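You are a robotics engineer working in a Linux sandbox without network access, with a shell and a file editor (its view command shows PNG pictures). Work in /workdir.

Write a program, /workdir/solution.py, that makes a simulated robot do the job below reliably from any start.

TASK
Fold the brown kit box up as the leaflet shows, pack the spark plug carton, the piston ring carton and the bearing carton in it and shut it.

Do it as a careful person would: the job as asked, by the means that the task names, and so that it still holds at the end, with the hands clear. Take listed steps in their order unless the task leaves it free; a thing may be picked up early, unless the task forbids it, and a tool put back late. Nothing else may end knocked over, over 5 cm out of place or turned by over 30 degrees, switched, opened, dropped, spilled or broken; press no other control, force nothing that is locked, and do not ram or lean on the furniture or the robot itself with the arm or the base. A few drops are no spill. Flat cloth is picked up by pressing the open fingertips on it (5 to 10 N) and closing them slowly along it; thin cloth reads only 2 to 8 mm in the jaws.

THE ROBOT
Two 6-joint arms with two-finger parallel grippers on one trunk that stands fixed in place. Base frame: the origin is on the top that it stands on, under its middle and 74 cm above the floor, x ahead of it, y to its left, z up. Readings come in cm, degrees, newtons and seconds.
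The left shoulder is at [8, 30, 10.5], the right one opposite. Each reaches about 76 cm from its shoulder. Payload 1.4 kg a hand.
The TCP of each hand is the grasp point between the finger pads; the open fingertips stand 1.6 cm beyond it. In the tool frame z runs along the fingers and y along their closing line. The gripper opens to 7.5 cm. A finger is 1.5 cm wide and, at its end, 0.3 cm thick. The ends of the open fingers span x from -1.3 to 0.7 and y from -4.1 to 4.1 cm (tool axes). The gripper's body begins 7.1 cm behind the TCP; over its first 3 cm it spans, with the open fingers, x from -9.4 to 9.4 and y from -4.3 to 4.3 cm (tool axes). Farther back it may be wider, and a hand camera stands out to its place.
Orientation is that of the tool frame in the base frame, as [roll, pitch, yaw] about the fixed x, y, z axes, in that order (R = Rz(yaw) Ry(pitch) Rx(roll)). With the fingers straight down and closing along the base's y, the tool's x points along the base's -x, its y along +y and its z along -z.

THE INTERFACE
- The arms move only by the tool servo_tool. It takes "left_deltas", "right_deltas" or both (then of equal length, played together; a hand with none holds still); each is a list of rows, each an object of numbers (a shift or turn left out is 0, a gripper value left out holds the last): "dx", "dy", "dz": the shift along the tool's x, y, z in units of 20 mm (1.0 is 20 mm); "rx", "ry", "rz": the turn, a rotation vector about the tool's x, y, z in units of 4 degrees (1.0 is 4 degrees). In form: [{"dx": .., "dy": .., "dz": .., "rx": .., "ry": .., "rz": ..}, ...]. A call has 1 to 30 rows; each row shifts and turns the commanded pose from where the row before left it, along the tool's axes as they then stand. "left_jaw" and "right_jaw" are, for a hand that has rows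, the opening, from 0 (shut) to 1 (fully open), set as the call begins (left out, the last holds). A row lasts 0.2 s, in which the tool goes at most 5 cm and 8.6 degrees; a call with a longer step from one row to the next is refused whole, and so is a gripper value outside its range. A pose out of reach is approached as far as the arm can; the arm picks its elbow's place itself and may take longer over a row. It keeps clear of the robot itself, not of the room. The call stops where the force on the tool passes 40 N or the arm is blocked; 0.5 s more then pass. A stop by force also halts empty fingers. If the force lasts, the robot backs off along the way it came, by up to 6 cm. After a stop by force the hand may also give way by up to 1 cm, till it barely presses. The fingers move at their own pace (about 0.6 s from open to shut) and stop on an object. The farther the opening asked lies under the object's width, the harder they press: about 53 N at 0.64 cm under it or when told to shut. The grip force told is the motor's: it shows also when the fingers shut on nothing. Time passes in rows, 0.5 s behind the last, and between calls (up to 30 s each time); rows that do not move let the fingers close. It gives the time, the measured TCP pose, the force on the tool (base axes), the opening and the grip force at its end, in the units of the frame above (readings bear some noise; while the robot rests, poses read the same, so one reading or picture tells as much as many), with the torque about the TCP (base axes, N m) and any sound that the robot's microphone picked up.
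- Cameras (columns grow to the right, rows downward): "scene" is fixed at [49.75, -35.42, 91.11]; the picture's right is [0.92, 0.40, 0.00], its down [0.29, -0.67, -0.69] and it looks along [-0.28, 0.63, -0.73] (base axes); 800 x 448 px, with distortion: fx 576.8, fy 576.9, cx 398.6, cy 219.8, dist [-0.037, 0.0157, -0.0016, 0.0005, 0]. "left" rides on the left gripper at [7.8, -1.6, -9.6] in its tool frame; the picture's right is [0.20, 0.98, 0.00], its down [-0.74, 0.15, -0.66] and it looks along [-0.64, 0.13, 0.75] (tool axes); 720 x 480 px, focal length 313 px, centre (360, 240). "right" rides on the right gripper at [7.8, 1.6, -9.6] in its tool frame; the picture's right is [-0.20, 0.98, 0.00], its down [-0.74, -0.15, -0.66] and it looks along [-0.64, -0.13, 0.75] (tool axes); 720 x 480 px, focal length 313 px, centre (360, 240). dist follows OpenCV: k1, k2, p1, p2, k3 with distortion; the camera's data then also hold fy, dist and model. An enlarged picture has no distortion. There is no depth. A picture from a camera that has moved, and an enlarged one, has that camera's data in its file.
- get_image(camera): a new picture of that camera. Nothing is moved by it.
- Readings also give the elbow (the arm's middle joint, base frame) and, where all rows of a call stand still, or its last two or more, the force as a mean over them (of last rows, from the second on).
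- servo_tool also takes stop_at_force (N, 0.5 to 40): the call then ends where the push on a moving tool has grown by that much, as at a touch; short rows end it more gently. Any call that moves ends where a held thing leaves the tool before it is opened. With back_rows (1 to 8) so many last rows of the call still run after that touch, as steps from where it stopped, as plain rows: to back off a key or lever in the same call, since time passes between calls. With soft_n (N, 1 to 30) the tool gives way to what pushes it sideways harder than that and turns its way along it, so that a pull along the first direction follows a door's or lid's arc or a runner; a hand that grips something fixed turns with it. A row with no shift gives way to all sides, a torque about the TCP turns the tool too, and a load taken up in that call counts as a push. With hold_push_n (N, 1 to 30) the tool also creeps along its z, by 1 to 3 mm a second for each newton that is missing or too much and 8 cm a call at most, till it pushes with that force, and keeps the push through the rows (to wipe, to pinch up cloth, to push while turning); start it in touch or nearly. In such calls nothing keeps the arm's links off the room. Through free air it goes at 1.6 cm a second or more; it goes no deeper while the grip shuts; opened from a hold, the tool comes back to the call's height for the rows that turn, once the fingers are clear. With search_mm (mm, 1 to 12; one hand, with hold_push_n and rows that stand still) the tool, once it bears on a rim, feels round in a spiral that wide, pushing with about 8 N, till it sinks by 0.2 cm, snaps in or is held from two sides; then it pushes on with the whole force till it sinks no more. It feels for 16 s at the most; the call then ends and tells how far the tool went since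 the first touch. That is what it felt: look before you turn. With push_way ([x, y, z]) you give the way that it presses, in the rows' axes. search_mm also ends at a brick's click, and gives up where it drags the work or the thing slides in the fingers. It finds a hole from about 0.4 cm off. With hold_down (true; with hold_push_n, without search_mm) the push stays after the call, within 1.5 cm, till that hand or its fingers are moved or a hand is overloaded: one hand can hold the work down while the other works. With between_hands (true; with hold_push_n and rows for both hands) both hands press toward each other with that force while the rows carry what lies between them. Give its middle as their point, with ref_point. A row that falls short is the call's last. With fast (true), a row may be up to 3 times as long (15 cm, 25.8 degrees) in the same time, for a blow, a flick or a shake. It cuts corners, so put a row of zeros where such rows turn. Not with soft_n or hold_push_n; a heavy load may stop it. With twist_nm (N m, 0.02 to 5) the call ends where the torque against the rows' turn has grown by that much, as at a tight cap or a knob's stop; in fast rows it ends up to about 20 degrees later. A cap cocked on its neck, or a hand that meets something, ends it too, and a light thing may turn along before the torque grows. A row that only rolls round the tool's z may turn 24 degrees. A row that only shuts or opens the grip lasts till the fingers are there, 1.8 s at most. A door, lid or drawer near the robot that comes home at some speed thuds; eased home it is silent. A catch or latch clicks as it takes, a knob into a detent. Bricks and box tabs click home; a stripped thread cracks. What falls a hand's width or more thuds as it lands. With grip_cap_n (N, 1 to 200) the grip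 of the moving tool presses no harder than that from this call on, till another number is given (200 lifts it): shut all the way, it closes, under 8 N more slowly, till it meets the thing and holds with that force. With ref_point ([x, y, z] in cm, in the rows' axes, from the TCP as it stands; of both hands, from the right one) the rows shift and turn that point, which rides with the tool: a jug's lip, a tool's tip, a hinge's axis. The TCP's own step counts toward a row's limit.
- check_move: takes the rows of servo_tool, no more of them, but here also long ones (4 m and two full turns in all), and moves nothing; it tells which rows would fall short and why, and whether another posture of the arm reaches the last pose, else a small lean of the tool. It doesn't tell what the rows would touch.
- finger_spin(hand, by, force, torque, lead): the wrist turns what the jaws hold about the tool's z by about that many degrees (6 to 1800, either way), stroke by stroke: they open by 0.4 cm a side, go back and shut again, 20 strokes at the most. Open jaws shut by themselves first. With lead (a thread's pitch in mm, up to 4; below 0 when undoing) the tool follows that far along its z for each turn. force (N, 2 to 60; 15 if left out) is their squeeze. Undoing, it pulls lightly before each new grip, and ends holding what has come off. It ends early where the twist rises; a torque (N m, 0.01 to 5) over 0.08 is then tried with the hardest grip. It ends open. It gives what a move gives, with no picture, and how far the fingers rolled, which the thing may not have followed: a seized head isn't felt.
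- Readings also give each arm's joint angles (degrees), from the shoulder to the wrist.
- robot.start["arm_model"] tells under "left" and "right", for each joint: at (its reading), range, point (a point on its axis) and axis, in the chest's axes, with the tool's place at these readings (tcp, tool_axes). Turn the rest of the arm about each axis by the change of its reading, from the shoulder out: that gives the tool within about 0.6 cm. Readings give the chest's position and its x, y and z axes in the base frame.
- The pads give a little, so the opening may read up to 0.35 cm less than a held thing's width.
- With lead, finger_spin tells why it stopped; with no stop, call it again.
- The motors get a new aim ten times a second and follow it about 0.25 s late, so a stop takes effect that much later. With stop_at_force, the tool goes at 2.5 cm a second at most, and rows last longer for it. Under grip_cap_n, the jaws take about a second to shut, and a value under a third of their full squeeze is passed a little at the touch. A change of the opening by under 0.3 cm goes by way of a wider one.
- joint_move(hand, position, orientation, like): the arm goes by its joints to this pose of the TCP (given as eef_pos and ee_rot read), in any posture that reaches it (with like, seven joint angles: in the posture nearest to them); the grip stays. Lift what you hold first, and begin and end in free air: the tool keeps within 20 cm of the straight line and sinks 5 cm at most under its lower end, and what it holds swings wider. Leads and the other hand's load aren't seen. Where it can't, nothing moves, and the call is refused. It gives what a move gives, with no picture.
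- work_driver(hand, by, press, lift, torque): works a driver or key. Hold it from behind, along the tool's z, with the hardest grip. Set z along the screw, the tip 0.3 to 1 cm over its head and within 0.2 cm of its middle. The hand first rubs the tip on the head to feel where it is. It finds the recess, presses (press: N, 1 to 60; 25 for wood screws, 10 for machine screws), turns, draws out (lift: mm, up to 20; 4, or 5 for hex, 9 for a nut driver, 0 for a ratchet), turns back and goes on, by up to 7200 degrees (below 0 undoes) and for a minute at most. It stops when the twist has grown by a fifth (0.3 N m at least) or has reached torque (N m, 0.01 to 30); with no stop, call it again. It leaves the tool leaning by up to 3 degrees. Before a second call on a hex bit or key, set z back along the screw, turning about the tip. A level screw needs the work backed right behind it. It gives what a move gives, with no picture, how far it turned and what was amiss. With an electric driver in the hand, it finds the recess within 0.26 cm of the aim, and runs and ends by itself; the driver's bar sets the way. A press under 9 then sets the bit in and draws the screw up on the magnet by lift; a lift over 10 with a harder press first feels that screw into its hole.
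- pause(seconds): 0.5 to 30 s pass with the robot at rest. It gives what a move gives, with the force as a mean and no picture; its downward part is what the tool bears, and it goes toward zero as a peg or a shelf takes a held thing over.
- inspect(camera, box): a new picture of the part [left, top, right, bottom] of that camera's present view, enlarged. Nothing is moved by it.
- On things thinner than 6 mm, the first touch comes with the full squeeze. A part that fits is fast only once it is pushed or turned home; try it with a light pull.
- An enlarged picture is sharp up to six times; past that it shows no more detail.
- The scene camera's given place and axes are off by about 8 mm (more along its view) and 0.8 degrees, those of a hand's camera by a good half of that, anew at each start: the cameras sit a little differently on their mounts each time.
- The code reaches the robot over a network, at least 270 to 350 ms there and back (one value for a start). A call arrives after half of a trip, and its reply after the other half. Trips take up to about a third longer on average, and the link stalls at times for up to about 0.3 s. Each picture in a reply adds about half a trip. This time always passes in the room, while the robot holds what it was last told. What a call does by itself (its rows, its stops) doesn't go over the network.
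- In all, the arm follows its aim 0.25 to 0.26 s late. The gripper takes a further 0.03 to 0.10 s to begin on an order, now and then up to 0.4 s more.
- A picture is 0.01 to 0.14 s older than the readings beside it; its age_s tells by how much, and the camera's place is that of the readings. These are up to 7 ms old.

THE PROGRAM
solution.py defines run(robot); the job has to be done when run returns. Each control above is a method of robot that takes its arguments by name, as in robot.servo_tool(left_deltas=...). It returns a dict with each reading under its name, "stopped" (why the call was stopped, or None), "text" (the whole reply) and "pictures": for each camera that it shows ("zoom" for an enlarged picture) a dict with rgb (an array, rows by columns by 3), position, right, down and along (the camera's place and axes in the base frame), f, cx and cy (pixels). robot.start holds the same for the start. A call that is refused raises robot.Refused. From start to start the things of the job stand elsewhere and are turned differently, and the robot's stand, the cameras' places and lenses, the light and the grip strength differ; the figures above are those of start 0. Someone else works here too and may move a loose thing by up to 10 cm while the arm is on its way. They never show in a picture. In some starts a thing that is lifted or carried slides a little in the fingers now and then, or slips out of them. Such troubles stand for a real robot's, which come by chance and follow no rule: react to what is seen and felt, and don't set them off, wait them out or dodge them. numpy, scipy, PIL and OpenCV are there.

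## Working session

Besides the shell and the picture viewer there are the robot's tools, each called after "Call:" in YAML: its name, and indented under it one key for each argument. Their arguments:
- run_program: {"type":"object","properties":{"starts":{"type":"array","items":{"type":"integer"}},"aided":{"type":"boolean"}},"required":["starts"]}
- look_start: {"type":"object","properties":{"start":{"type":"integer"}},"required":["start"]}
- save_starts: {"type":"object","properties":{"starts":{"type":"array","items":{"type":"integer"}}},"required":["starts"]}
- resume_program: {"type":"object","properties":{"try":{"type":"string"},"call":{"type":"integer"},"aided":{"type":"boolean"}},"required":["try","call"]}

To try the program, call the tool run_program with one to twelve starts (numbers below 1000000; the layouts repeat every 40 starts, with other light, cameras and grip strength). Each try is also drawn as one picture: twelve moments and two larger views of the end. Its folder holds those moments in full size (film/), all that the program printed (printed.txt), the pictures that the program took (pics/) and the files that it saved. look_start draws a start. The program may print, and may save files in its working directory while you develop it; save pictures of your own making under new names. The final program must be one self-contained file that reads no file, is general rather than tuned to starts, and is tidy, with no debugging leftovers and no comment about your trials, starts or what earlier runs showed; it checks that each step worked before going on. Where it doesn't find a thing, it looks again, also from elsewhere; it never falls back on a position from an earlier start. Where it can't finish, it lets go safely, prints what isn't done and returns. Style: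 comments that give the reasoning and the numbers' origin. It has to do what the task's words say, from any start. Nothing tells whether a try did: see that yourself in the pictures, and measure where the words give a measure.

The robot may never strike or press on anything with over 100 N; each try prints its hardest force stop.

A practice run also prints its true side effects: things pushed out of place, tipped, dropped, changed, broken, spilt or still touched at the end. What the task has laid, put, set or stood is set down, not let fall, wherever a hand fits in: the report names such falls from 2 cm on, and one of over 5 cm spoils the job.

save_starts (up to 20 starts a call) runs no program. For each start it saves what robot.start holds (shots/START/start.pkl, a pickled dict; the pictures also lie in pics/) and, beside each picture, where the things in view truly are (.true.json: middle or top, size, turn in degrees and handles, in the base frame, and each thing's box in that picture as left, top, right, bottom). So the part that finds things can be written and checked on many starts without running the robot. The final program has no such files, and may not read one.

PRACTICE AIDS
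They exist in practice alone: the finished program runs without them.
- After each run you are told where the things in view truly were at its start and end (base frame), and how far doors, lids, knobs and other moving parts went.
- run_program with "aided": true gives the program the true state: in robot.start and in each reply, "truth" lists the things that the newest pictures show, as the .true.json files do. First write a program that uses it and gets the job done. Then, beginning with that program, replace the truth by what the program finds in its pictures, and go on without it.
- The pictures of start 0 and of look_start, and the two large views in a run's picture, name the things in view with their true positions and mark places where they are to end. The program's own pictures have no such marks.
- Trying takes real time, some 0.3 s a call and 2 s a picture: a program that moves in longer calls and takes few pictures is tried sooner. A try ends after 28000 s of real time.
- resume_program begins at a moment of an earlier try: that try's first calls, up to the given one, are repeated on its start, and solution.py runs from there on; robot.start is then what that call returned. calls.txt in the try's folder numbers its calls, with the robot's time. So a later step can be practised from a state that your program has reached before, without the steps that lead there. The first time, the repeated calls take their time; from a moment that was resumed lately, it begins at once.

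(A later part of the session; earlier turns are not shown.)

```bash
cd /workdir && cat src/e_fold.py src/f_job.py
```

```text
# ---------------------------------------------------------------- hand movements at the box

DOWN = np.diag([-1.0, 1, -1])
Aim = namedtuple("Aim", "pose force point")
Step = namedtuple("Step", "hand aims jaw grip step still", defaults=(None, None, 2.0, 0))


class Hold:
    """A hand in a frame: fingers down, closing along its x, the camera toward one end of its y (flip),
    tipped toward -y by tilt. A lean is toward +x."""

    def __init__(self, frame, flip, tilt=0):
        self.frame, self.flip, self.tilt = frame, flip, tilt

    def at(self, x, y, z, lean=0, finger=0, push=(0, 0, 0)):
        """Puts the point of the tips' line that lies finger cm from its middle at (x, y, z)."""
        axes = rot(Y, lean) @ rot(X, self.tilt) @ rot(Z, -90 * self.flip) @ DOWN
        # The tips are 1.2 cm wide, and a tipped hand leads with a corner.
        point = vec(-0.6 * self.flip * np.sign(self.tilt), finger * self.flip, TIP)
        return Aim(self.frame @ pose(axes, vec(x, y, z) - axes @ point), self.frame[:3, :3] @ push, point)

    def along(self, angle, radius, y=0, **rest):
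        """The fingers along a panel that is folded by angle, their tips radius from its crease."""
        return self.at(radius * cos(angle), y, radius * sin(angle), 90 - angle, **rest)


def postures(aims, frames, hand):
    """Joint aims (frames, aims, 6) for aims that are given in each of these frames."""
    poses, forces, points = map(np.array, zip(*aims))
    frames = np.array(frames)
    q = joints(frames[:, None] @ poses, hand)
    loaded = forces.any(1)
    if loaded.any():
        forces = np.einsum("fij,aj->fai", frames[:, :3, :3], forces[loaded])
        q[:, loaded] += give(q[:, loaded].reshape(-1, 6), hand, forces.reshape(-1, 3),
                             np.tile(points[loaded], (len(frames), 1))).reshape(len(frames), -1, 6)
    return q


def parked(hand):
    return from_wrist_terms(vec(-10, 28, 15, 10, 90, 0), hand)


def script_room(script, frames):
    """The least room that the arms have in a list of steps, for each frame it could be played in.
    A hand that pushes is checked both where it is and where it is aimed."""
    frames, room = np.array(frames), np.full(len(frames), 9.0)
    held = {hand: np.tile(joints(parked(hand), hand), (2, len(frames), 1)) for hand in HANDS}
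    for hand, aims, *_ in script:
        aims = aims[:-1:3] + aims[-1:]
        for loaded in (0, 1):
            fit = room > 0
            if not aims or not fit.any():
                continue
            q = postures([aim._replace(force=aim.force * loaded) for aim in aims], frames[fit], hand)
            held[hand][loaded, fit], q = q[:, -1], q.reshape(-1, 6)
            other = held[OTHER[hand]][loaded, fit].repeat(len(aims), 0)
            gaps = np.minimum(own_room(q, hand), arms_gap({hand: q, OTHER[hand]: other}) - 0.5)
            room[fit] = np.minimum(room[fit], gaps.reshape(fit.sum(), -1).min(1))
    return room


def pinch_up(box, name, hand, flip, tilt, y=0):
    hold, press = Hold(box.crease(name), flip, tilt), 28
    x = -1.5
    width = WIDTHS[name] * cos(box.angles[name]) - x - 0.2

    def pressed(opening):
        return hold.at(x, y, 0.05, 3, -opening / 2, -press * Z)._replace(point=vec(0, -0.2 * opening * flip, TIP))

    return [Step(hand, [hold.at(x, y, 3.5, 3, -OPEN / 2)], jaw=OPEN),
            Step(hand, [hold.at(x, y, 0.2, 3, -OPEN / 2), pressed(OPEN)], step=1, still=1),
            Step(hand, [pressed(width)], jaw=0, grip=15, still=6),
            Step(hand, [hold.at(x, y, 0.05, -lean, -width / 2, -press * Z) for lean in range(0, 41, 8)], step=1),
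            Step(hand, [hold.at(x, y, 0.2, -30, -OPEN / 2)], jaw=OPEN, still=1),
            Step(hand, [hold.at(x, y, 4, -15, -OPEN / 2)])]


def scoop(box, name, hand, flip, tilt, y=0, lean=36):
    hold, opening = Hold(CREASES[name], flip, tilt), 3.0
    edge, _, high = apply(np.linalg.inv(CREASES[name]) @ box.panel(name) @ CREASES[name], WIDTHS[name] * X)
    depth = min(2.8, high / cos(lean))
    x, z = edge - depth * sin(lean) - 0.5, high - depth * cos(lean) - 0.1
    return [Step(hand, [hold.at(edge + 1.2, y, 4, lean, opening / 2)], jaw=opening),
            Step(hand, [hold.at(edge + 1.2, y, z, lean, opening / 2), hold.at(x, y, z, lean, opening / 2)], step=1.5),
            Step(hand, [hold.at(x - 0.5, y, z + 0.5, lean)], jaw=0, grip=35, step=0.4, still=3)]


def crease_over(box, name, hand, flip, tilt, y=0, top=155):
    hold, angle, width = Hold(box.crease(name), flip, tilt), box.angles[name], WIDTHS[name]
    taking, rest = (scoop if angle < 45 else grip_wall)(box, name, hand, flip, tilt, y), 0.68 * top - 17
    return taking + [
        Step(hand, [hold.along(a, 2.3, y, push=vec(1, 0, min(0, 80 - a) / 12))
                    for a in np.linspace(max(54, angle), top, 10)], still=24),
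        Step(hand, [hold.along(a, 2.5, y) for a in np.linspace(top, rest + 20, 5)]),
        Step(hand, [hold.along(rest + 8, 3, y)], jaw=4, still=1),
        Step(hand, [hold.along(rest + 2, width + 2.5, y)])]


def pin_down(hand, flip, y, tilt, press=20):
    hold = Hold(np.eye(4), flip, tilt)
    return [Step(hand, [hold.at(0, y, 8)], jaw=0.5),
            Step(hand, [hold.at(0, y, 0.4), hold.at(0, y, 0.1, push=-press * Z)], step=1.5)]


def wipe_ear(box, name, hand, flip, tilt, top=143):
    s, e = np.sign(PANELS[name][1])
    side = box.angles[PANELS[name][0]]
    hold, radius, opening = Hold(np.eye(4), flip, -e * tilt), 4.2, 4.5

    def at(angle, z=1.5, force=0):
        x = HALF_WIDTH - radius * sin(angle) + (0.3 + 3 * cos(side)) * max(cos(angle), 0)
        return hold.at(s * x, e * (6.9 + radius * cos(angle)), z + radius * cos(side) * max(sin(angle), 0), s * 8 * np.clip((100 - angle) / 50, 0, 1),
                       s * opening / 2, force * vec(-s * cos(angle), -e * sin(angle), 0))

    start = min(box.angles[name], 60) - 24
    return [Step(hand, [at(start, 7.5)], jaw=opening),
            Step(hand, [at(start)] + [at(a, force=1 + a / 80) for a in np.linspace(start + 20, top, 10)], step=1.5, still=16),
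            Step(hand, [at(110), at(80), at(65), at(65, 7.5)])]


def grip_wall(box, name, hand, flip, tilt=0, y=0):
    hold, angle = Hold(box.crease(name), flip, tilt), box.angles[name]
    return [Step(hand, [hold.along(angle, WIDTHS[name] + 2.5, y)], jaw=3.5),
            Step(hand, [hold.along(angle + 3, 2.3, y)]),
            Step(hand, [], jaw=0, grip=45, still=3)]


def set_wall(box, name, angle, hand, flip, tilt):
    start, hold = grip_wall(box, name, hand, flip, tilt), Hold(box.crease(name), flip, tilt)
    return start + [Step(hand, [hold.along(angle, 2.3, push=-3 * Z)], still=2),
                    Step(hand, [hold.along(angle, 2.3)], jaw=3.5, still=1), Step(hand, [hold.along(angle, 8)])]


def let_go(gripping):
    return [Step(gripping[0].hand, [], jaw=3.0, still=1), gripping[0]._replace(jaw=None)]


def moved(aim, by, force=None):
    return Aim(by @ aim.pose, by[:3, :3] @ aim.force if force is None else force, aim.point)


def carry(box, name, hand, flip, tilt, frames):
    """Slides the box through these frames by a wall that stands."""
    start = grip_wall(box, name, hand, flip, tilt)
    return ([step._replace(aims=[moved(aim, frames[0]) for aim in step.aims]) for step in start]
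            + [Step(hand, [moved(start[1].aims[0], frame) for frame in frames], step=3, still=1)]
            + [step._replace(aims=[moved(aim, frames[-1]) for aim in step.aims]) for step in let_go(start)])


def drag(spot, hand, flip, tilt, frames):
    """Slides a flat thing through these frames under the open fingertips, which stand along its y.
    They hold on it with a friction of about 1, and it on the bench with about 0.4."""
    hold, press = Hold(pose(rot(Z, 90), spot), flip, tilt), 14
    ways = np.gradient([apply(frame, spot) for frame in frames], axis=0)
    ways /= np.hypot(np.linalg.norm(ways, axis=1), 0.3)[:, None]
    down = hold.at(0, 0, -0.2, push=-press * Z)
    return [Step(hand, [moved(hold.at(0, 0, 4), frames[0])], jaw=OPEN),
            Step(hand, [moved(hold.at(0, 0, 0.2), frames[0]), moved(down, frames[0])]
                 + [moved(down, frame, press * (0.45 * way - Z)) for frame, way in zip(frames, ways)], still=2),
            Step(hand, [moved(aim, frames[-1]) for aim in (down, hold.at(0, 0, 0), hold.at(0, 0, 4))])]


def lift_pin(pin):
    return [Step(pin[0].hand, [pin[1].aims[0], pin[0].aims[0]], step=3)]


def on_inner_wall(wall, curl, along, off=0):
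    """A point of the inner wall in the frame of the front wall's crease; curl is the sum of the two upper creases."""
    parts = ((WALL, wall), (WIDTHS["wall top"], wall + curl / 4), (along, wall + curl), (off, wall + curl - 90))
    return sum(length * vec(cos(angle), 0, sin(angle)) for length, angle in parts)


def lead_front(box, hand, flip, tilt):
    hold, wall, curl = Hold(CREASES["front wall"], flip, tilt), P.get('lw', 55), P.get('lc', 45)

    def at(wall, curl, along=2.9):
        return hold.at(*on_inner_wall(wall, curl, along), 90 - wall - curl)

    return scoop(box, "inner wall", hand, flip, tilt) + [
        Step(hand, [at(*angles) for angles in np.linspace((5, 50), (wall, curl), 6)], still=8),
        Step(hand, [at(0.75 * wall, 0.75 * curl), at(0.5 * wall, 0.5 * curl)]),
        Step(hand, [], jaw=3, still=1),
        Step(hand, [at(0.5 * wall, 0.5 * curl, 7.5)])]


def roll(box, hand, flip, tilt=0):
    hold, wall, curl = Hold(CREASES["front wall"], flip, tilt), box.angles["front wall"], box.curl()
    w, steep, deep = P.get('w', 4.8), P.get('steep', 40), P.get('d', 1.9)

    def on(wall, curl, opening, along=P.get('s', 3.0), off=0, extra=0 * Z):
        push = (1 + curl / 50) * (off == 0) * vec(-sin(wall + curl), 0, cos(wall + curl))
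        lean = np.clip(120 - (wall + curl) / 2, 0, 52)
        return hold.at(*on_inner_wall(wall, curl, along, off + 0.2), lean, -opening / 2, push + extra)

    opening = (P.get('o', 1) + deep * sin(steep)) / cos(steep)
    def over(push):
        return hold.at(-0.7 - deep * sin(steep), 0, WALL + 0.5 - deep * cos(steep), steep, -opening / 2, push)

    clamp = Step(hand, [hold.at(-0.4, 0, 2.6, -3, push=vec(-4, 0, -5))], jaw=0, grip=40, step=1, still=2)
    return [Step(hand, [on(wall, curl, 0, 7.5, 1.2)], jaw=0),
            Step(hand, [on(wall, curl, 0, off=1.6), on(max(wall, 38), max(curl, 15), 0), on(max(wall, 52), max(curl, 40), 0)]),
            Step(hand, [on(max(wall, 54), max(curl, 42), w)], jaw=w, step=0.8),
            Step(hand, [on(62, max(curl, 55), w), on(72, max(curl, 80), w), on(82, 100, w), on(88, 120, w, extra=-4 * X)], step=1.5),
            Step(hand, [on(90, 145, 3.2, extra=-8 * X - 2 * Z)], jaw=3.2, grip=40, step=1),
            clamp] + P.get('n', 2) * [
            Step(hand, [over(-6 * X)], jaw=opening),
            Step(hand, [over(vec(-P.get('h', 8), 0, -P.get('v', 28)))], step=1, still=8),
            Step(hand, [over(-6 * X - 3 * Z), hold.at(-1, 0, 2.8, 15, push=-5 * X)]), clamp] + [
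            Step(hand, [hold.at(-0.3, 0, 2.6)], jaw=3, still=2),
            Step(hand, [hold.at(-0.3, 0, 8.5)])]


# ---------------------------------------------------------------- the job

FLIPS = (1, -1)
POSTS = vec((0, 0), (6, 30), (6, -30))  # the pole and the arms' feet; only flat card passes under them
TRAY_HALF = vec(6.5, 12.5)
PLACES = vec(*itertools.product(range(16, 33, 2), range(-40, 41, 3), range(-180, 180, 10)))


def frames_of(places):
    x, y, yaw = np.transpose(places)
    return np.array([[cos(yaw), -sin(yaw), 0 * x, x], [sin(yaw), cos(yaw), 0 * x, y],
                     [0 * x, 0 * x, 1 + 0 * x, 0 * x], [0 * x, 0 * x, 0 * x, 1 + 0 * x]]).transpose(2, 0, 1)


def choices(*lists):
    return itertools.product(*lists)


class Job:
    def __init__(self, arms, eyes):
        self.arms, self.eyes = arms, eyes
        self.box, self.tray = None, None

    def look(self, *names):
        self.box, self.tray = self.eyes.look(names)

    def park(self, hand):
        goal = parked(hand)
        if abs(joints(goal, hand) - self.arms.posture(hand)).max() > 5:
            self.arms.travel(hand, goal)

    def play(self, script, frame=np.eye(4), away=HANDS):
        arms, waiting = self.arms, set(away)
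        aims = [postures(step.aims, [frame], step.hand)[0] if step.aims else [] for step in script]
        first = script[0].hand
        own = np.vstack([q for step, q in zip(script, aims) if step.hand == first and step.aims])
        if away and arms_gap({first: own, OTHER[first]: arms.posture(OTHER[first])}).min() < 5:
            self.park(OTHER[first])
        for step, q in zip(script, aims):
            hand, poses = step.hand, [tool_pose(each, step.hand) for each in q]
            if hand in waiting:
                waiting.remove(hand)
                arms.travel(hand, poses.pop(0), jaw=step.jaw)
            if poses or not step.aims:
                arms.move({hand: poses}, {} if step.jaw is None else {hand: step.jaw}, step.grip, step.step,
                          still=step.still)
            self.eyes.note(step)

    def roomiest(self, scripts, frame=np.eye(4)):
        """The first of the scripts that has ample room, else the one with the most."""
        rooms = np.minimum([script_room(script, [frame])[0] for script in scripts], 2.5)
        return scripts[int(np.argmax(rooms))], rooms.max()

    def clear_at(self, box, places):
        """Whether the box would lie clear of the tray, the robot and the leaflet at each place."""
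        corners = box.at((0, 0, 0)).corners()
        corners = np.vstack([corners, (corners + corners * (-1, 1, 1)) / 2])
        points = np.einsum("fij,nj->fni", frames_of(places), np.insert(corners, 3, 1, 1))
        on_tray = (abs(points @ np.linalg.inv(planar(*self.tray)).T)[..., :2] < TRAY_HALF + 1).all(2)
        at_post = (np.linalg.norm(points[:, :, None, :2] - POSTS, axis=3).min(2) < 7) & (corners[:, 2] > 0.7)
        return ~(on_tray | at_post | (points[..., 0] > FAR_LIMIT) | (points[..., 0] < -8)).any(1)

    def way_to(self, goal):
        """Places that lead the box to goal, drawn in where it would swing out; and how many are not clear."""
        start, change, ways = self.box.place, goal - self.box.place, []
        corners = self.box.at((0, 0, 0)).corners()
        for turn in (wrap(change[2]), wrap(change[2]) - np.copysign(360, wrap(change[2]))):
            share = np.linspace(0, 1, 3 + int(np.hypot(*change[:2]) / 4 + abs(turn) / 10))[:, None]
            way = start + share * (*change[:2], turn)
            reach = frames_of(way)[:, 0, :3] @ corners.T
            way[1:, 0] = np.clip(way[:, 0], -7.9 - reach.min(1), FAR_LIMIT - 0.1 - reach.max(1))[1:]
            ways.append((np.sum(~self.clear_at(self.box, way)[2:]), way))
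        return min(ways, key=lambda pair: pair[0])

    def move_box(self, goal):
        for attempt in range(6):
            miss = goal - self.box.place
            if attempt and np.hypot(*miss[:2]) < 3 and abs(wrap(miss[2])) < 6:
                return
            frames, box = frames_of(self.way_to(goal)[1]), self.box.at((0, 0, 0))
            walls = [name for name in ("left side", "right side") if box.angles[name] > 60]
            spots = [(x * s, y, CARD) for x, y in ((11.8, 7.2), (11.8, -7.2), (10.4, 19.3)) for s in (1, -1)]
            # One hold may not last the whole way; then the next takes over.
            for count in range(len(frames), 1, -1):
                ways = list(choices(HANDS, FLIPS, (0, 20, -20), [frames[:count]]))
                script, room = self.roomiest(
                    [carry(box, name, *way) for way in ways for name in walls]
                    or [drag(spot, *way) for way in ways for spot in spots])
                if room > 1.5:
                    break
            self.play(script)
            self.look()

    def work(self, scripts, after=None):
        """Plays the best of scripts(box), after moving the box to where the arms have room for it."""
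        for attempt in range(4):
            box = self.box.at((0, 0, 0))
            options, result = scripts(box), box.folded(after or {})
            script, room = self.roomiest(options, self.box.frame)
            if room > (1.5, 0.5)[attempt > 0] and (attempt or self.clear_at(result, [self.box.place])[0]):
                return self.play(script, self.box.frame)
            places = PLACES[self.clear_at(box, PLACES) & self.clear_at(result, PLACES)]
            rooms = np.max([script_room(script, frames_of(places)) for script in options], 0)
            change = places - self.box.place
            worth = np.minimum(rooms, 3.5) - np.hypot(*change.T[:2]) / 40 - abs(wrap(change[:, 2])) / 120
            goal = min(places[np.argsort(-worth)[:12]], key=lambda place: self.way_to(place)[0])
            print('goal', goal, rooms[(places == goal).all(1)], 'here', round(room, 1))
            self.move_box(goal)
        raise Trouble("no room for the arms")

    def raise_side(self, name):
        ways = [(hand, flip, tilt, y) for tilt, y, hand, flip in choices((0, -20, 20), (0, -3, 3), HANDS, FLIPS)]
        for attempt in range(5):
            if self.box.angles[name] > 86:
                return
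            if self.box.angles[name] < 12:
                self.work(lambda box: [pinch_up(box, name, h, f, t / 2, y) for h, f, t, y in ways], {name: 85})
            else:
                self.work(lambda box: [crease_over(box, name, *way) for way in ways], {name: 85})
            self.look(name)
        raise Trouble("side")

    def fold_ear(self, name):
        e = np.sign(PANELS[name][1][1])
        for attempt in range(3):
            if self.box.angles[name] > 70:
                return
            if attempt == 2:
                raise Trouble(name)

            def scripts(box):
                return [pin + wipe_ear(box, name, hand, e, tilt) + lift_pin(pin)
                        for tilt, hand, flip in choices((42,), HANDS, FLIPS)
                        for pin in [pin_down(OTHER[hand], flip, -14 * e, 20 * e)]]
            self.work(scripts)
            self.look(name)
```

```bash
cd /workdir && cat src/dev.py x/lib.py; echo ------; cat x/roll3.py; echo -----; cat x/lid5.py; echo ------; cat x/r14.py; echo -----; cat x/r12.py; echo ----; cat x/r13.py; echo; echo ----; cat vt1.py
```

```text
# ---- development only
import pickle, builtins
from PIL import Image
np.set_printoptions(precision=2, suppress=True, linewidth=200)
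_out = []
def print(*a):
    if not _out: _out.append(open('out.txt', 'w'))
    builtins.print(*a, file=_out[0], flush=True)
DQ15 = {'left': vec(-2.7, 1, .4, .3, -4.2, -4), 'right': vec(-.9, .1, .2, .6, -.2, -3)}
short = lambda n: ''.join(w[0] for w in n.split()) if n != 'lid' else n
class Spy:
    def __init__(s, robot):
        s.r, s.start, s.Refused, s.truth, s.log, s.local = robot, robot.start, robot.Refused, {}, [], type(robot).__name__ == 'Sim'
        s.note('start', robot.start, {})
    def note(s, name, r, k):
        if 'left_eef_pos' in r: s.last = r
        s.now = {t['name'].replace('brown kit box ', ''): t for t in r.get('truth', [])}; s.truth.update(s.now)
        s.log.append(dict(name=name, read={k: v for k, v in s.last.items() if k not in ('pictures', 'truth', 'text')}, truth=s.now, pics=r['pictures'], args=k))
        extra = [l for l in r['text'].split('\n') if l and not l.startswith(('clock', 'left_', 'right_', 'chest', 'left joints', 'right joints', 'stops so'))]
        if extra and name == 'servo_tool': print('  !', len(s.log) - 1, [e[:200] for e in extra])
        return r
    def __getattr__(s, name): return lambda **k: s.note(name, getattr(s.r, name)(**k), k)
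    def box(s):
        b = s.truth['brown kit box']; return Box((*b['centre'][:2], b['yaw']), {n: s.truth[n]['now'] for n in FOLDS if n in s.truth})
    def say(s, tag, *hs, **view):
        a = s.arms; Bi = np.linalg.inv(s.box().frame); b = s.now.get('brown kit box', {}); f = lambda v: str(np.round(v, 1).tolist()).replace(' ', '')
        print(len(s.log) - 1, tag, *[f"{h[0]} c{f(apply(Bi @ a.aimed(h), TIP * Z))} r{f(apply(Bi @ a.pose(h), TIP * Z))} F{f(Bi[:3, :3] @ a.force(h))} o{a.opening(h)}" for h in hs], '|', f(b.get('centre', 0)), b.get('yaw'), b.get('tilt') or '',
              ' '.join(f"{short(k)}={t['now']:.0f}" for k, t in s.now.items() if abs(t.get('now', 0)) > 1.5), s.r.contacts() if s.local and view.pop('c', 0) else '')
        if s.local and view: s.r.snap(tag, **view)
    def zoom(s, P, rad, name=None):
        if s.local: return
        c = s.__dict__.get('sc') or s.start['pictures'].get('scene') or s.get_image(camera='scene')['pictures']['scene']; s.sc = c
        d = np.asarray(P) - c['position']; z = d @ c['along']; u = d @ c['right'] / z * c['f'] + c['cx']; v = d @ c['down'] / z * c['f'] + c['cy']; k = rad / z * c['f']
        r = s.inspect(camera='scene', box=[int(max(0, u - k)), int(max(0, v - k)), int(min(800, u + k)), int(min(448, v + k))])
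        if name: Image.fromarray(r['pictures']['zoom']['rgb']).save(name + '.png')
    def see(s, *cams):
        for c in cams or ['scene']: s.get_image(camera=c)
        return s.box()
def run(robot):
    s = Spy(robot); s.arms = a = Arms(s)
    if not s.local: a.zero_error = DQ15
    try: exp(s, a)
    except Trouble as e: print('TROUBLE', e)
    finally:
        print('clock', s.last['clock'])
        if not s.local: pickle.dump(s.log, open('log.pkl', 'wb'))
def best_hold(frame, keys, hands=HANDS, tilts=(0, -10, 10, -20, 20)):
    c = [Hold(h, frame, f, t) for h in hands for f in (1, -1) for t in tilts]
    r = [min(3, k.room(keys(k))) - abs(k.tilt) / 30 for k in c]; k = c[int(np.argmax(r))]
    print('hold', k.hand, k.flip, k.tilt, round(k.room(keys(k)), 1)); return k
def park(a, h): a.travel(h, from_wrist_terms(vec(-10, 30, 16, 10, 90, 0), h))
P=globals().get('P',{})
class TrueEyes:
    verbose=0;view={}
    def __init__(e,s): e.s=s
    def look(e,names):
        s=e.s;seen=set()
        for c in('scene',getattr(e,'h','left'),OTHER[getattr(e,'h','left')]):
            s.see(c);seen|=set(s.now)
            if seen>={'brown kit box',*names}: break
        s.now={k:s.truth[k] for k in seen};s.say('look');t=s.truth.get('spares tray',dict(centre=(28,48),yaw=18));return s.box(),(*t['centre'][:2],t['yaw'])
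    def note(e,step):
        e.h=step.hand
        if e.verbose: e.s.say('  step',step.hand,**e.view)
def job(s,a):
    j=Job(a,TrueEyes(s));j.look(*FOLDS);return j
def split(sc,n=2):
    return [st._replace(aims=st.aims[i:i+n],still=st.still*(i+n>=len(st.aims))) for st in sc for i in range(0,max(1,len(st.aims)),n)]
def unload(s,a,h,up=9):
    v=a.pose(h)[:3,:3].T@Z*up/6/2
    a.reply=s.servo_tool(**{h+'_deltas':[dict(dx=v[0],dy=v[1],dz=v[2])]*6});a.aim[h]=a.read_joints(h);a.sent[h]=shifted(tool_pose(a.aim[h],h),.3*Z)
def setw(j,n,v=94): j.work(lambda b:[set_wall(b,n,v,*w) for w in choices(HANDS,FLIPS,(0,20,-20,35,-35))]);j.look(n)
def rewipe(j,name,top):
    e=np.sign(PANELS[name][1][1])
    j.work(lambda box:[pin+wipe_ear(box,name,hand,e,42,top)+lift_pin(pin) for hand,flip in choices(HANDS,FLIPS) for pin in [pin_down(OTHER[hand],flip,-14*e,20*e)]]);j.look(name)
------
def setup():
    r=Sim((26,-8,P.get('yaw',5)),(30,60,0),err=P.get('err',0),seed=P.get('seed',0),mu=P.get('mu',.8),kc=P.get('kc',.02));sd,ear=P.get('sd',90),P.get('ear',89)
    r.fold({'side':(sd,sd-4),'ear':(ear,ear-4),'front wall':(6,2),'wall top':(5,2),'inner wall':(20,16)});return r
def lead_front(box, hand, flip, tilt,y):
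    hold, wall, curl = Hold(CREASES["front wall"], flip, tilt), P.get('lw', 75), P.get('lc', 25)
    def at(wall, curl, along=2.9,force=0):
        return hold.at(*on_inner_wall(wall, curl, along)+y*Y, 90 - wall - curl,push=force*vec(-1,0,-.3))
    return scoop(box, "inner wall", hand, flip, tilt,y) + [
        Step(hand, [at(*angles,force=5) for angles in np.linspace((5, 50), (wall, curl), 7)], still=12),
        Step(hand, [at(0.75 * wall, curl,force=3), at(0.5 * wall, curl)]),
        Step(hand, [], jaw=3.5, still=1)]
def crease_top(box,hand,flip,tilt,y):
    hold=Hold(CREASES['front wall'],flip,tilt);r=WALL-P.get('p',-.05);a=box.angles['front wall'];low=P.get('low',8);top=P.get('top',138)
    def at(wall,t,push=(0,0,0),finger=0,r=r): return hold.at(r*cos(wall),y,r*sin(wall),90-t,finger,push)
    return [Step(hand,[at(a,a+10)],step=1,still=1),
        Step(hand,[],jaw=0,grip=200,step=.7,still=3)],[
        Step(hand,[at(w,t,push=-(t-35)/12*Z) for w,t in np.linspace((a,a+10),(low,top),8)[1:]],still=18),
        Step(hand,[at(15,95)])],[
        Step(hand,[at(P.get('again',50),P.get('again',50)+65)],still=4),
        Step(hand,[at(30,100)]),
        Step(hand,[],jaw=3,still=1),
        Step(hand,[hold.at(2.5,y,9.5,-15)])]
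def roll(box, hand, flip, tilt=0):
    hold, wall = Hold(CREASES["front wall"], flip, tilt), box.angles["front wall"]
    r=P.get('r',3.6);L=P.get('L',56);h=P.get('h',7)
    def at(wall,lean=L,opening=OPEN,force=0,r=r,down=0):
        return hold.at(r*cos(wall)+.2*sin(wall),0,r*sin(wall)-.2*cos(wall),lean,opening/2,force*vec(-sin(wall),0,cos(wall))-down*Z)
    return [Step(hand,[hold.at(9,0,9,20,OPEN/2),hold.at(11,0,5,L,OPEN/2)],jaw=OPEN),
        Step(hand,[hold.at(8,0,1.5,L,OPEN/2),hold.at(5,0,.6,L,OPEN/2),hold.at(3.4,0,.6,L,OPEN/2)]),
        Step(hand,[at(w,force=w/90*h,down=2) for w in (30,45,60,75,90)],step=1.5),
        Step(hand,[at(90,38,5,h,down=2)],jaw=5,grip=40,step=1),
        Step(hand,[at(90,20,3.4,h,down=2)],jaw=3.4,step=1),
        Step(hand,[at(90,5,3.4,h,r-.5,down=3),at(90,0,3.4,h,P.get('deep',1.0),down=6)],step=1),
        Step(hand,[at(90,0,1,h/2,1.0,down=P.get('dn',0))],jaw=0,grip=200,step=1,still=3),
        Step(hand, [hold.at(-0.3, 0, 2.6)], jaw=3, still=2),
        Step(hand, [hold.at(-0.3, 0, 8.5)])]
def front(b,f):
    t=P.get('t',10);y=P.get('y',-2);pin=pin_down('left',f,P.get('py',3),-35,P.get('pf',22));A,B,C=crease_top(b.folded({'front wall':36}),'right',-1,t,y)
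    away=[Step('left',[pin[1].aims[0],moved(pin[0].aims[0],planar(0,3,0)),moved(pin[0].aims[0],planar(0,13,0))],step=3)]
    back=[Step('left',[moved(pin[0].aims[0],planar(0,3,0))],step=3),pin[1]]
    return pin+lead_front(b,'right',-1,t,y)+A+away+B+back+C+roll(b,'right',-1,t)
def exp(s,a):
    j=job(s,a);j.eyes.verbose=1;j.eyes.view=dict(az=-4,el=10,at=(0,-9,5),dist=38,c=1);b=j.box.at((0,0,0))
    best=[9,0];n0=j.eyes.note;log=[]
    def note(st):
        n0(st);b=s.box().at((0,0,0));d=np.linalg.norm(apply(b.panel('inner wall'),(0,-18.25,.15))-(0,-6.23,.09));log.append('%.0f,%.0f,%.0f'%tuple(b.angles[n] for n in('front wall','wall top','inner wall')))
        if d<best[0]: best[:]=d,b.angles['wall top']
    j.eyes.note=note
    sc,room=j.roomiest([front(b,f) for f in FLIPS],j.box.frame);print(room);j.play(sc,j.box.frame)
    b=s.see();print('RES',log[18],'ok' if 'click' in a.heard else '%.2f/%.0f'%tuple(best))
    if s.local: del s.r.frames[:12]
-----
def setup():
    r=Sim(P.get('at',(29,-6,0)),(30,90,0),err=P.get('err',0),seed=P.get('seed',0),mu=P.get('mu',.8),kc=P.get('kc',.02))
    r.fold({'side':(90,86),'front ear':(90,85),'back ear':(92,88),'front wall':(90,46),'wall top':(88,56),'inner wall':(92,56),'wing':(92,89),'flap':(62,58)},lock=True);r.m.body('base').mass+=P.get('m',.1);return r
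def on_lid(wall,lid,along,flap=0,beyond=0,off=0):
    parts=((WALL,wall),(along,wall+lid),(beyond,wall+lid+flap),(off,wall+lid+flap-90))
    return sum(length*vec(cos(angle),0,sin(angle)) for length,angle in parts)
LID=12.8
def hold_front(hand,flip,tilt,y=0):
    hold=Hold(CREASES['front wall'],flip,tilt)
    return [Step(hand,[hold.at(-.33,y,8.5)],jaw=3.5),Step(hand,[hold.at(-.33,y,2.8)]),Step(hand,[],jaw=0,grip=45,still=3),Step(hand,[hold.at(-.33,y,2.8,push=-12*Z)])]
def unhold(h): return [h[1]]+let_go(h)
def press_front(hand,flip,tilt,press=14):
    hold=Hold(pose(rot(Z,90)),flip,tilt);L=P.get('fl',-60)
    return [Step(hand,[hold.at(-5.2,0,9,L)],jaw=0),Step(hand,[hold.at(-5.2,0,6,L),hold.at(-5.2,0,5.7,L,push=vec(2,0,-press))],step=1.5,still=1),
        Step(hand,[hold.at(-5.2,0,6.2,L),hold.at(-11,0,7.5,L)])]
S=P.get('s',9.5)
def push_lid(hold,wall,lid,along=S,off=.3,force=2,drag=0):
    t=wall+lid
    return hold.at(*on_lid(wall,lid,along,off=off),np.clip(195-t,P.get('ml',42),62),push=force*vec(-sin(t),0,cos(t))-drag*X)
def raise_lid(box,hand,flip,tilt,flip2,tilt2):
    hold=Hold(CREASES['back wall'],flip,tilt);pin=press_front(OTHER[hand],flip2,tilt2)
    b,l,f=(box.angles[n] for n in('back wall','lid','lid flap'));at=lambda *a,**k:push_lid(hold,*a,**k);top=P.get('b',80)
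    def on(wall,off=.3,force=0): return hold.at(*on_lid(wall,wall/12,LID,f,1.4,off),min(62,48+wall/2),push=force*(vec(-sin(wall),0,cos(wall))-P.get('rad',2.5)*vec(cos(wall),0,sin(wall))))
    lead=[Step(hand,[hold.at(23,0,7,48),moved(on(b),pose(place=2.5*Y))],jaw=0),Step(hand,[on(b)]+[on(w,force=1.4) for w in np.linspace(b,top,8)],still=8),Step(hand,[on(45,force=.7),on(24,force=.3),at(18,0,15.5,0,0)])]
    b=15
    return pin[:2]+lead+[
        Step(hand,[hold.at(21,0,1.5,55),hold.at(15.5,0,1.5,55)]+[at(w,l+(w-b)/8,11-(11-S)*(w-b)/(90-b)) for w in np.linspace(b,90,5)]+[at(91,20),at(91,32),at(91,42)]),
        pin[2],Step(hand,[at(90,P.get('l1',60))],step=1,still=1)]
def face(flip,tilt,y,z,force=0):
    if P.get('ii',1):
        return Hold(np.eye(4),-1,P.get('ft',45)).at(0,y-.95,z-.74,push=force*Y)
    return Hold(pose(rot(Z,90)),flip,tilt).at(y-.3,0,z,P.get('ll',-24),push=force*X)
def tuck(box,hand,flip,tilt,flip2,tilt2):
    other=OTHER[hand];_,y,z=apply(box.panel('lid flap'),(0,29.5,0));z-=P.get('below',1);f=lambda *a:face(flip2,tilt2,*a);ye,ze=P.get('ye',-4.6),P.get('ze',6.5)+.5*P.get('ii',1)
    return [Step(other,[f(y-4,z),f(y-1.2,z)],jaw=4*P.get('ii',1)),Step(other,[f(y,z),f((y+ye)/2-.1,.25*z+.75*ze,2.5)],step=1),Step(other,[f(ye,ze,4)],step=1)]
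def home(box,hand,flip,tilt,flip2,tilt2):
    hold=Hold(CREASES['back wall'],flip,tilt);at=lambda *a,**k:push_lid(hold,*a,**k);other=OTHER[hand]
    return [Step(hand,[at(85,80,force=P.get('lf',7),drag=2)],step=1),Step(other,[face(flip2,tilt2,-9,7.5)]),
        Step(hand,[at(90,92,force=8)],step=1,still=14),
        Step(hand,[at(90,90,off=1,force=0),at(90,90,off=8,force=0)])]
def exp(s,a):
    j=job(s,a);j.eyes.verbose=s.local;j.eyes.view=dict(az=-6,el=10,at=(0,-1,8),dist=45,c=1)
    T=(0,20,-20,35,-35);L=P.get('L','left');pk=[]
    b=j.box.at((0,0,0));W=list(choices(FLIPS,T[:3],FLIPS,T[:3]));ops=[raise_lid(b,L,*w)+tuck(b.folded({'back wall':90,'lid':58}),L,*w)+home(b,L,*w) for w in W]
    rooms=[min(2.5,script_room(o,[j.box.frame])[0]) for o in ops];w=W[np.argmax(rooms)];print(w,max(rooms))
    j.play(raise_lid(b,L,*w),j.box.frame);j.look();j.play(tuck(j.box.at((0,0,0)),L,*w),j.box.frame,());j.look();m=apply(j.box.at((0,0,0)).panel('lid flap'),(0,29.5,0))[1]+6.08;j.play(home(b,L,*w),j.box.frame,());s.pause(seconds=3);j.look()
    print('RES',*['%.0f'%j.box.angles[n] for n in('back wall','lid','lid flap')],'m%.1f'%m,'pk%.0f'%s.r.peak[s.r.H.index('lid flap')]);del s.r.frames[:5]
------
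def setup():
    r=Sim(P.get('at',(29,-6,0)),(30,90,0),err=P.get('err',0),seed=P.get('seed',0),mu=P.get('mu',.8),kc=P.get('kc',.02))
    r.fold({'side':(90,86),'front ear':(90,85),'back ear':(92,88),'front wall':(90,46),'wall top':(88,56),'inner wall':(92,56),'wing':(92,89),'flap':(62,58)},lock=True);r.m.body('base').mass+=P.get('m',.1);return r
def on_lid(wall,lid,along,flap=0,beyond=0,off=0):
    parts=((WALL,wall),(along,wall+lid),(beyond,wall+lid+flap),(off,wall+lid+flap-90))
    return sum(length*vec(cos(angle),0,sin(angle)) for length,angle in parts)
LID=12.8
def hold_front(hand,flip,tilt,y=0):
    hold=Hold(CREASES['front wall'],flip,tilt)
    return [Step(hand,[hold.at(-.33,y,8.5)],jaw=3.5),Step(hand,[hold.at(-.33,y,2.8)]),Step(hand,[],jaw=0,grip=45,still=3),Step(hand,[hold.at(-.33,y,2.8,push=-12*Z)])]
def unhold(h): return [h[1]]+let_go(h)
def press_front(hand,flip,tilt,press=14):
    hold=Hold(pose(rot(Z,90)),flip,tilt);L=P.get('fl',-60)
    return [Step(hand,[hold.at(-5.2,0,9,L)],jaw=0),Step(hand,[hold.at(-5.2,0,6,L),hold.at(-5.2,0,5.7,L,push=vec(2,0,-press))],step=1.5,still=1),
        Step(hand,[hold.at(-5.2,0,6.2,L),hold.at(-11,0,7.5,L)])]
S=P.get('s',9.5)
def push_lid(hold,wall,lid,along=S,off=.3,force=2,drag=0):
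    t=wall+lid
    return hold.at(*on_lid(wall,lid,along,off=off),np.clip(195-t,P.get('ml',42),62),push=force*vec(-sin(t),0,cos(t))-drag*X)
def raise_lid(box,hand,flip,tilt,flip2,tilt2):
    hold=Hold(CREASES['back wall'],flip,tilt);pin=press_front(OTHER[hand],flip2,tilt2)
    b,l,f=(box.angles[n] for n in('back wall','lid','lid flap'));at=lambda *a,**k:push_lid(hold,*a,**k);top=P.get('b',80)
    def on(wall,off=.3,force=0): return hold.at(*on_lid(wall,wall/12,LID,f,1.4,off),min(62,48+wall/2),push=force*(vec(-sin(wall),0,cos(wall))-P.get('rad',2.5)*vec(cos(wall),0,sin(wall))))
    lead=[Step(hand,[hold.at(23,0,7,48),moved(on(b),pose(place=2.5*Y))],jaw=0),Step(hand,[on(b)]+[on(w,force=1.4) for w in np.linspace(b,top,8)],still=8),Step(hand,[on(45,force=.7),on(24,force=.3),at(18,0,15.5,0,0)])]
    b=15
    return pin[:2]+lead+[
        Step(hand,[hold.at(21,0,1.5,55),hold.at(15.5,0,1.5,55)]+[at(w,l+(w-b)/8,11-(11-S)*(w-b)/(90-b)) for w in np.linspace(b,90,5)]+[at(91,20),at(91,32),at(91,42)]),
        pin[2],Step(hand,[at(90,P.get('l1',60))],step=1,still=1)]
def face(flip,tilt,y,z,force=0):
    if P.get('ii',1):
        return Hold(np.eye(4),-1,P.get('ft',45)).at(0,y-.95,z-.74,push=force*Y)
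    return Hold(pose(rot(Z,90)),flip,tilt).at(y-.3,0,z,P.get('ll',-24),push=force*X)
def tuck(box,hand,flip,tilt,flip2,tilt2):
    other=OTHER[hand];_,y,z=apply(box.panel('lid flap'),(0,29.5,0));z-=P.get('below',1);f=lambda *a:face(flip2,tilt2,*a);ye,ze=P.get('ye',-4.6),P.get('ze',6.5)+.5*P.get('ii',1)
    return [Step(other,[f(y-4,z),f(y-1.2,z)],jaw=4*P.get('ii',1)),Step(other,[f(y,z),f((y+ye)/2-.1,.25*z+.75*ze,2.5)],step=1),Step(other,[f(ye,ze,4)],step=1)]
def home(box,hand,flip,tilt,flip2,tilt2):
    hold=Hold(CREASES['back wall'],flip,tilt);at=lambda *a,**k:push_lid(hold,*a,**k);other=OTHER[hand]
    return [Step(hand,[at(85,80,force=P.get('lf',7),drag=2)],step=1),Step(other,[face(flip2,tilt2,-9,7.5)]),
        Step(hand,[at(90,92,force=8)],step=1,still=14),
        Step(hand,[at(90,90,off=1,force=0),at(90,90,off=8,force=0)])]
def exp(s,a):
    j=job(s,a);T=(0,20,-20,35,-35);L,F='right','left'
    W=list(choices(FLIPS,T[:3],FLIPS,T[:3]));j.move_box(vec(30,6,-180))
    b=j.box.at((0,0,0));ops=[raise_lid(b,L,*w)+tuck(b.folded({'back wall':90,'lid':58}),L,*w)+home(b,L,*w) for w in W]
    rooms=[min(2.5,script_room(o,[j.box.frame])[0]) for o in ops];w=W[np.argmax(rooms)];print(w,max(rooms))
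    def note(st): s.see('left');s.say('step',st.hand)
    j.eyes.note=note;j.play(raise_lid(b,L,*w),j.box.frame);j.look('lid flap','back wall','lid')
    j.play(tuck(j.box.at((0,0,0)),L,*w),j.box.frame,());j.look();j.play(home(b,L,*w),j.box.frame,());s.pause(seconds=10);j.look('lid');s.zoom(apply(j.box.frame,(0,0,4)),16)
-----
def fold_panel(j,name,top):
    ways=[(hand, flip, tilt, y) for tilt, y, hand, flip in choices((0, -20, 20), (0,), HANDS, FLIPS)]
    for k in range(2):
        if j.box.angles[name]<12: j.work(lambda box: [pinch_up(box, name, h, f, t / 2, y) for h, f, t, y in ways], {name: 85});j.look(name)
    j.work(lambda box: [crease_over(box, name, *way,top) for way in ways], {name: 85});j.look(name)
def exp(s,a):
    j=job(s,a)
    for n in('left lid wing','right lid wing'): fold_panel(j,n,158)
    fold_panel(j,'lid flap',112)
    for n in('left','right'): rewipe(j,n+' back ear',146)
    for h in HANDS: j.park(h)
    j.look(*FOLDS);s.zoom(apply(j.box.frame,(0,10,3)),24)
----
def exp(s,a):
    j=job(s,a);R=rot(Z,-179)
    def rel(h,*d,still=0): a.move({h:[shifted(a.aimed(h),R@vec(*d))]},step=.8,still=still);s.see('left');s.say('rel',h)
    rel('left',0,3,-.9)
    rel('right',0,0,-1.8)
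    rel('left',0,-1.5,0)
    rel('left',0,-2,.8)
    rel('right',0,-.5,-1.5)
    rel('right',0,-.5,-1)
    rel('right',0,0,-1,still=10)
    rel('right',0,0,3)
    rel('right',0,0,6)
    s.pause(seconds=5);j.look();s.zoom((30,5,4),16)

----
import pickle,glob,subprocess,sys,time,multiprocessing as mp
import pnp
exec(subprocess.run('cat src/[a-d]_*.py',shell=True,capture_output=True,text=True).stdout)
np.set_printoptions(precision=1,suppress=True,linewidth=220);cv2.setNumThreads(1)
def one(d):
    L=pickle.load(open(d+'/log.pkl','rb'));tr={};o=[d]
    for e in L: tr.update(e['truth'])
    B=pnp.truebox(tr);tb=vec(*B[:2,3],atan2(B[1,0],B[0,0]))
    class R: start=dict(L[0]['read'],pictures=L[0]['pics']);get_image=lambda camera:dict(pictures=R.e['pics'])
    a=Arms(R);ey=Eyes(a);E=[e for e in L[1:] if e['pics']]
    def pic(e): R.e=e;a.reply=e['read'];return ey.picture(list(e['pics'])[0])
    V=[pic(e) for e in E[:4]];t=time.time();b=ey.search(Box((0,0,0)),V);df=lambda p,t,per=360:vec(*(p-t)[:2],wrap(p[2]-t[2],per));o+=['search',df(b.place,tb),'%.1fs'%(time.time()-t)]
    K={'spares tray':TRAY,**CARTONS};tp=lambda n:vec(*tr[n]['centre'][:2],tr[n]['yaw'])
    for n,k in K.items(): o+=[df(ey.search(k,V).place,tp(n),90 if 'ring c' in n else 180)]
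    o+=['%.1fs\n'%(time.time()-t)];ey.forget(PLACE,(10,10,30));t=time.time()
    for i,e in enumerate(E):
        v=V[i] if i<4 else pic(e)
        for sp in(0,12):
            f=ey.match(v,[b],[],sp)
            if f and f.borne.sum()>.62*f.seen.sum() and f.surprise<40: ey.believe(f.state,f.covariance);b=f.box;o+=['%s%d/%d'%('*'*(sp>0),100*f.borne.sum()/f.seen.sum(),f.surprise)];break
        else: o+=['(%d/%d)'%(100*f.borne.sum()/f.seen.sum(),f.surprise) if f else '-']
    o+=['%.0fs\n'%(time.time()-t),df(b.place,tb),ey.state[:18],ey.state[18:36],'\n']
    for e in(E[-1],E[12]):
      v=pic(e)
      for n,k in K.items():
        f,sc=locate([v],k.at(tp(n)+(3,4,40)),14,np.arange(-90,90,10),.4);f,sc=locate([v],f,1.5,np.arange(-12,13,1.5),.15)
        T=B@np.linalg.inv(b.frame)@f.frame;o+=[df(vec(*T[:2,3],atan2(T[1,0],T[0,0])),tp(n),90 if 'ring c' in n else 180),'%.2f'%sc]
    return o
with mp.Pool(2) as p:
    for o in p.imap(one,sorted(glob.glob('runs/049*'))): print(*o)
```

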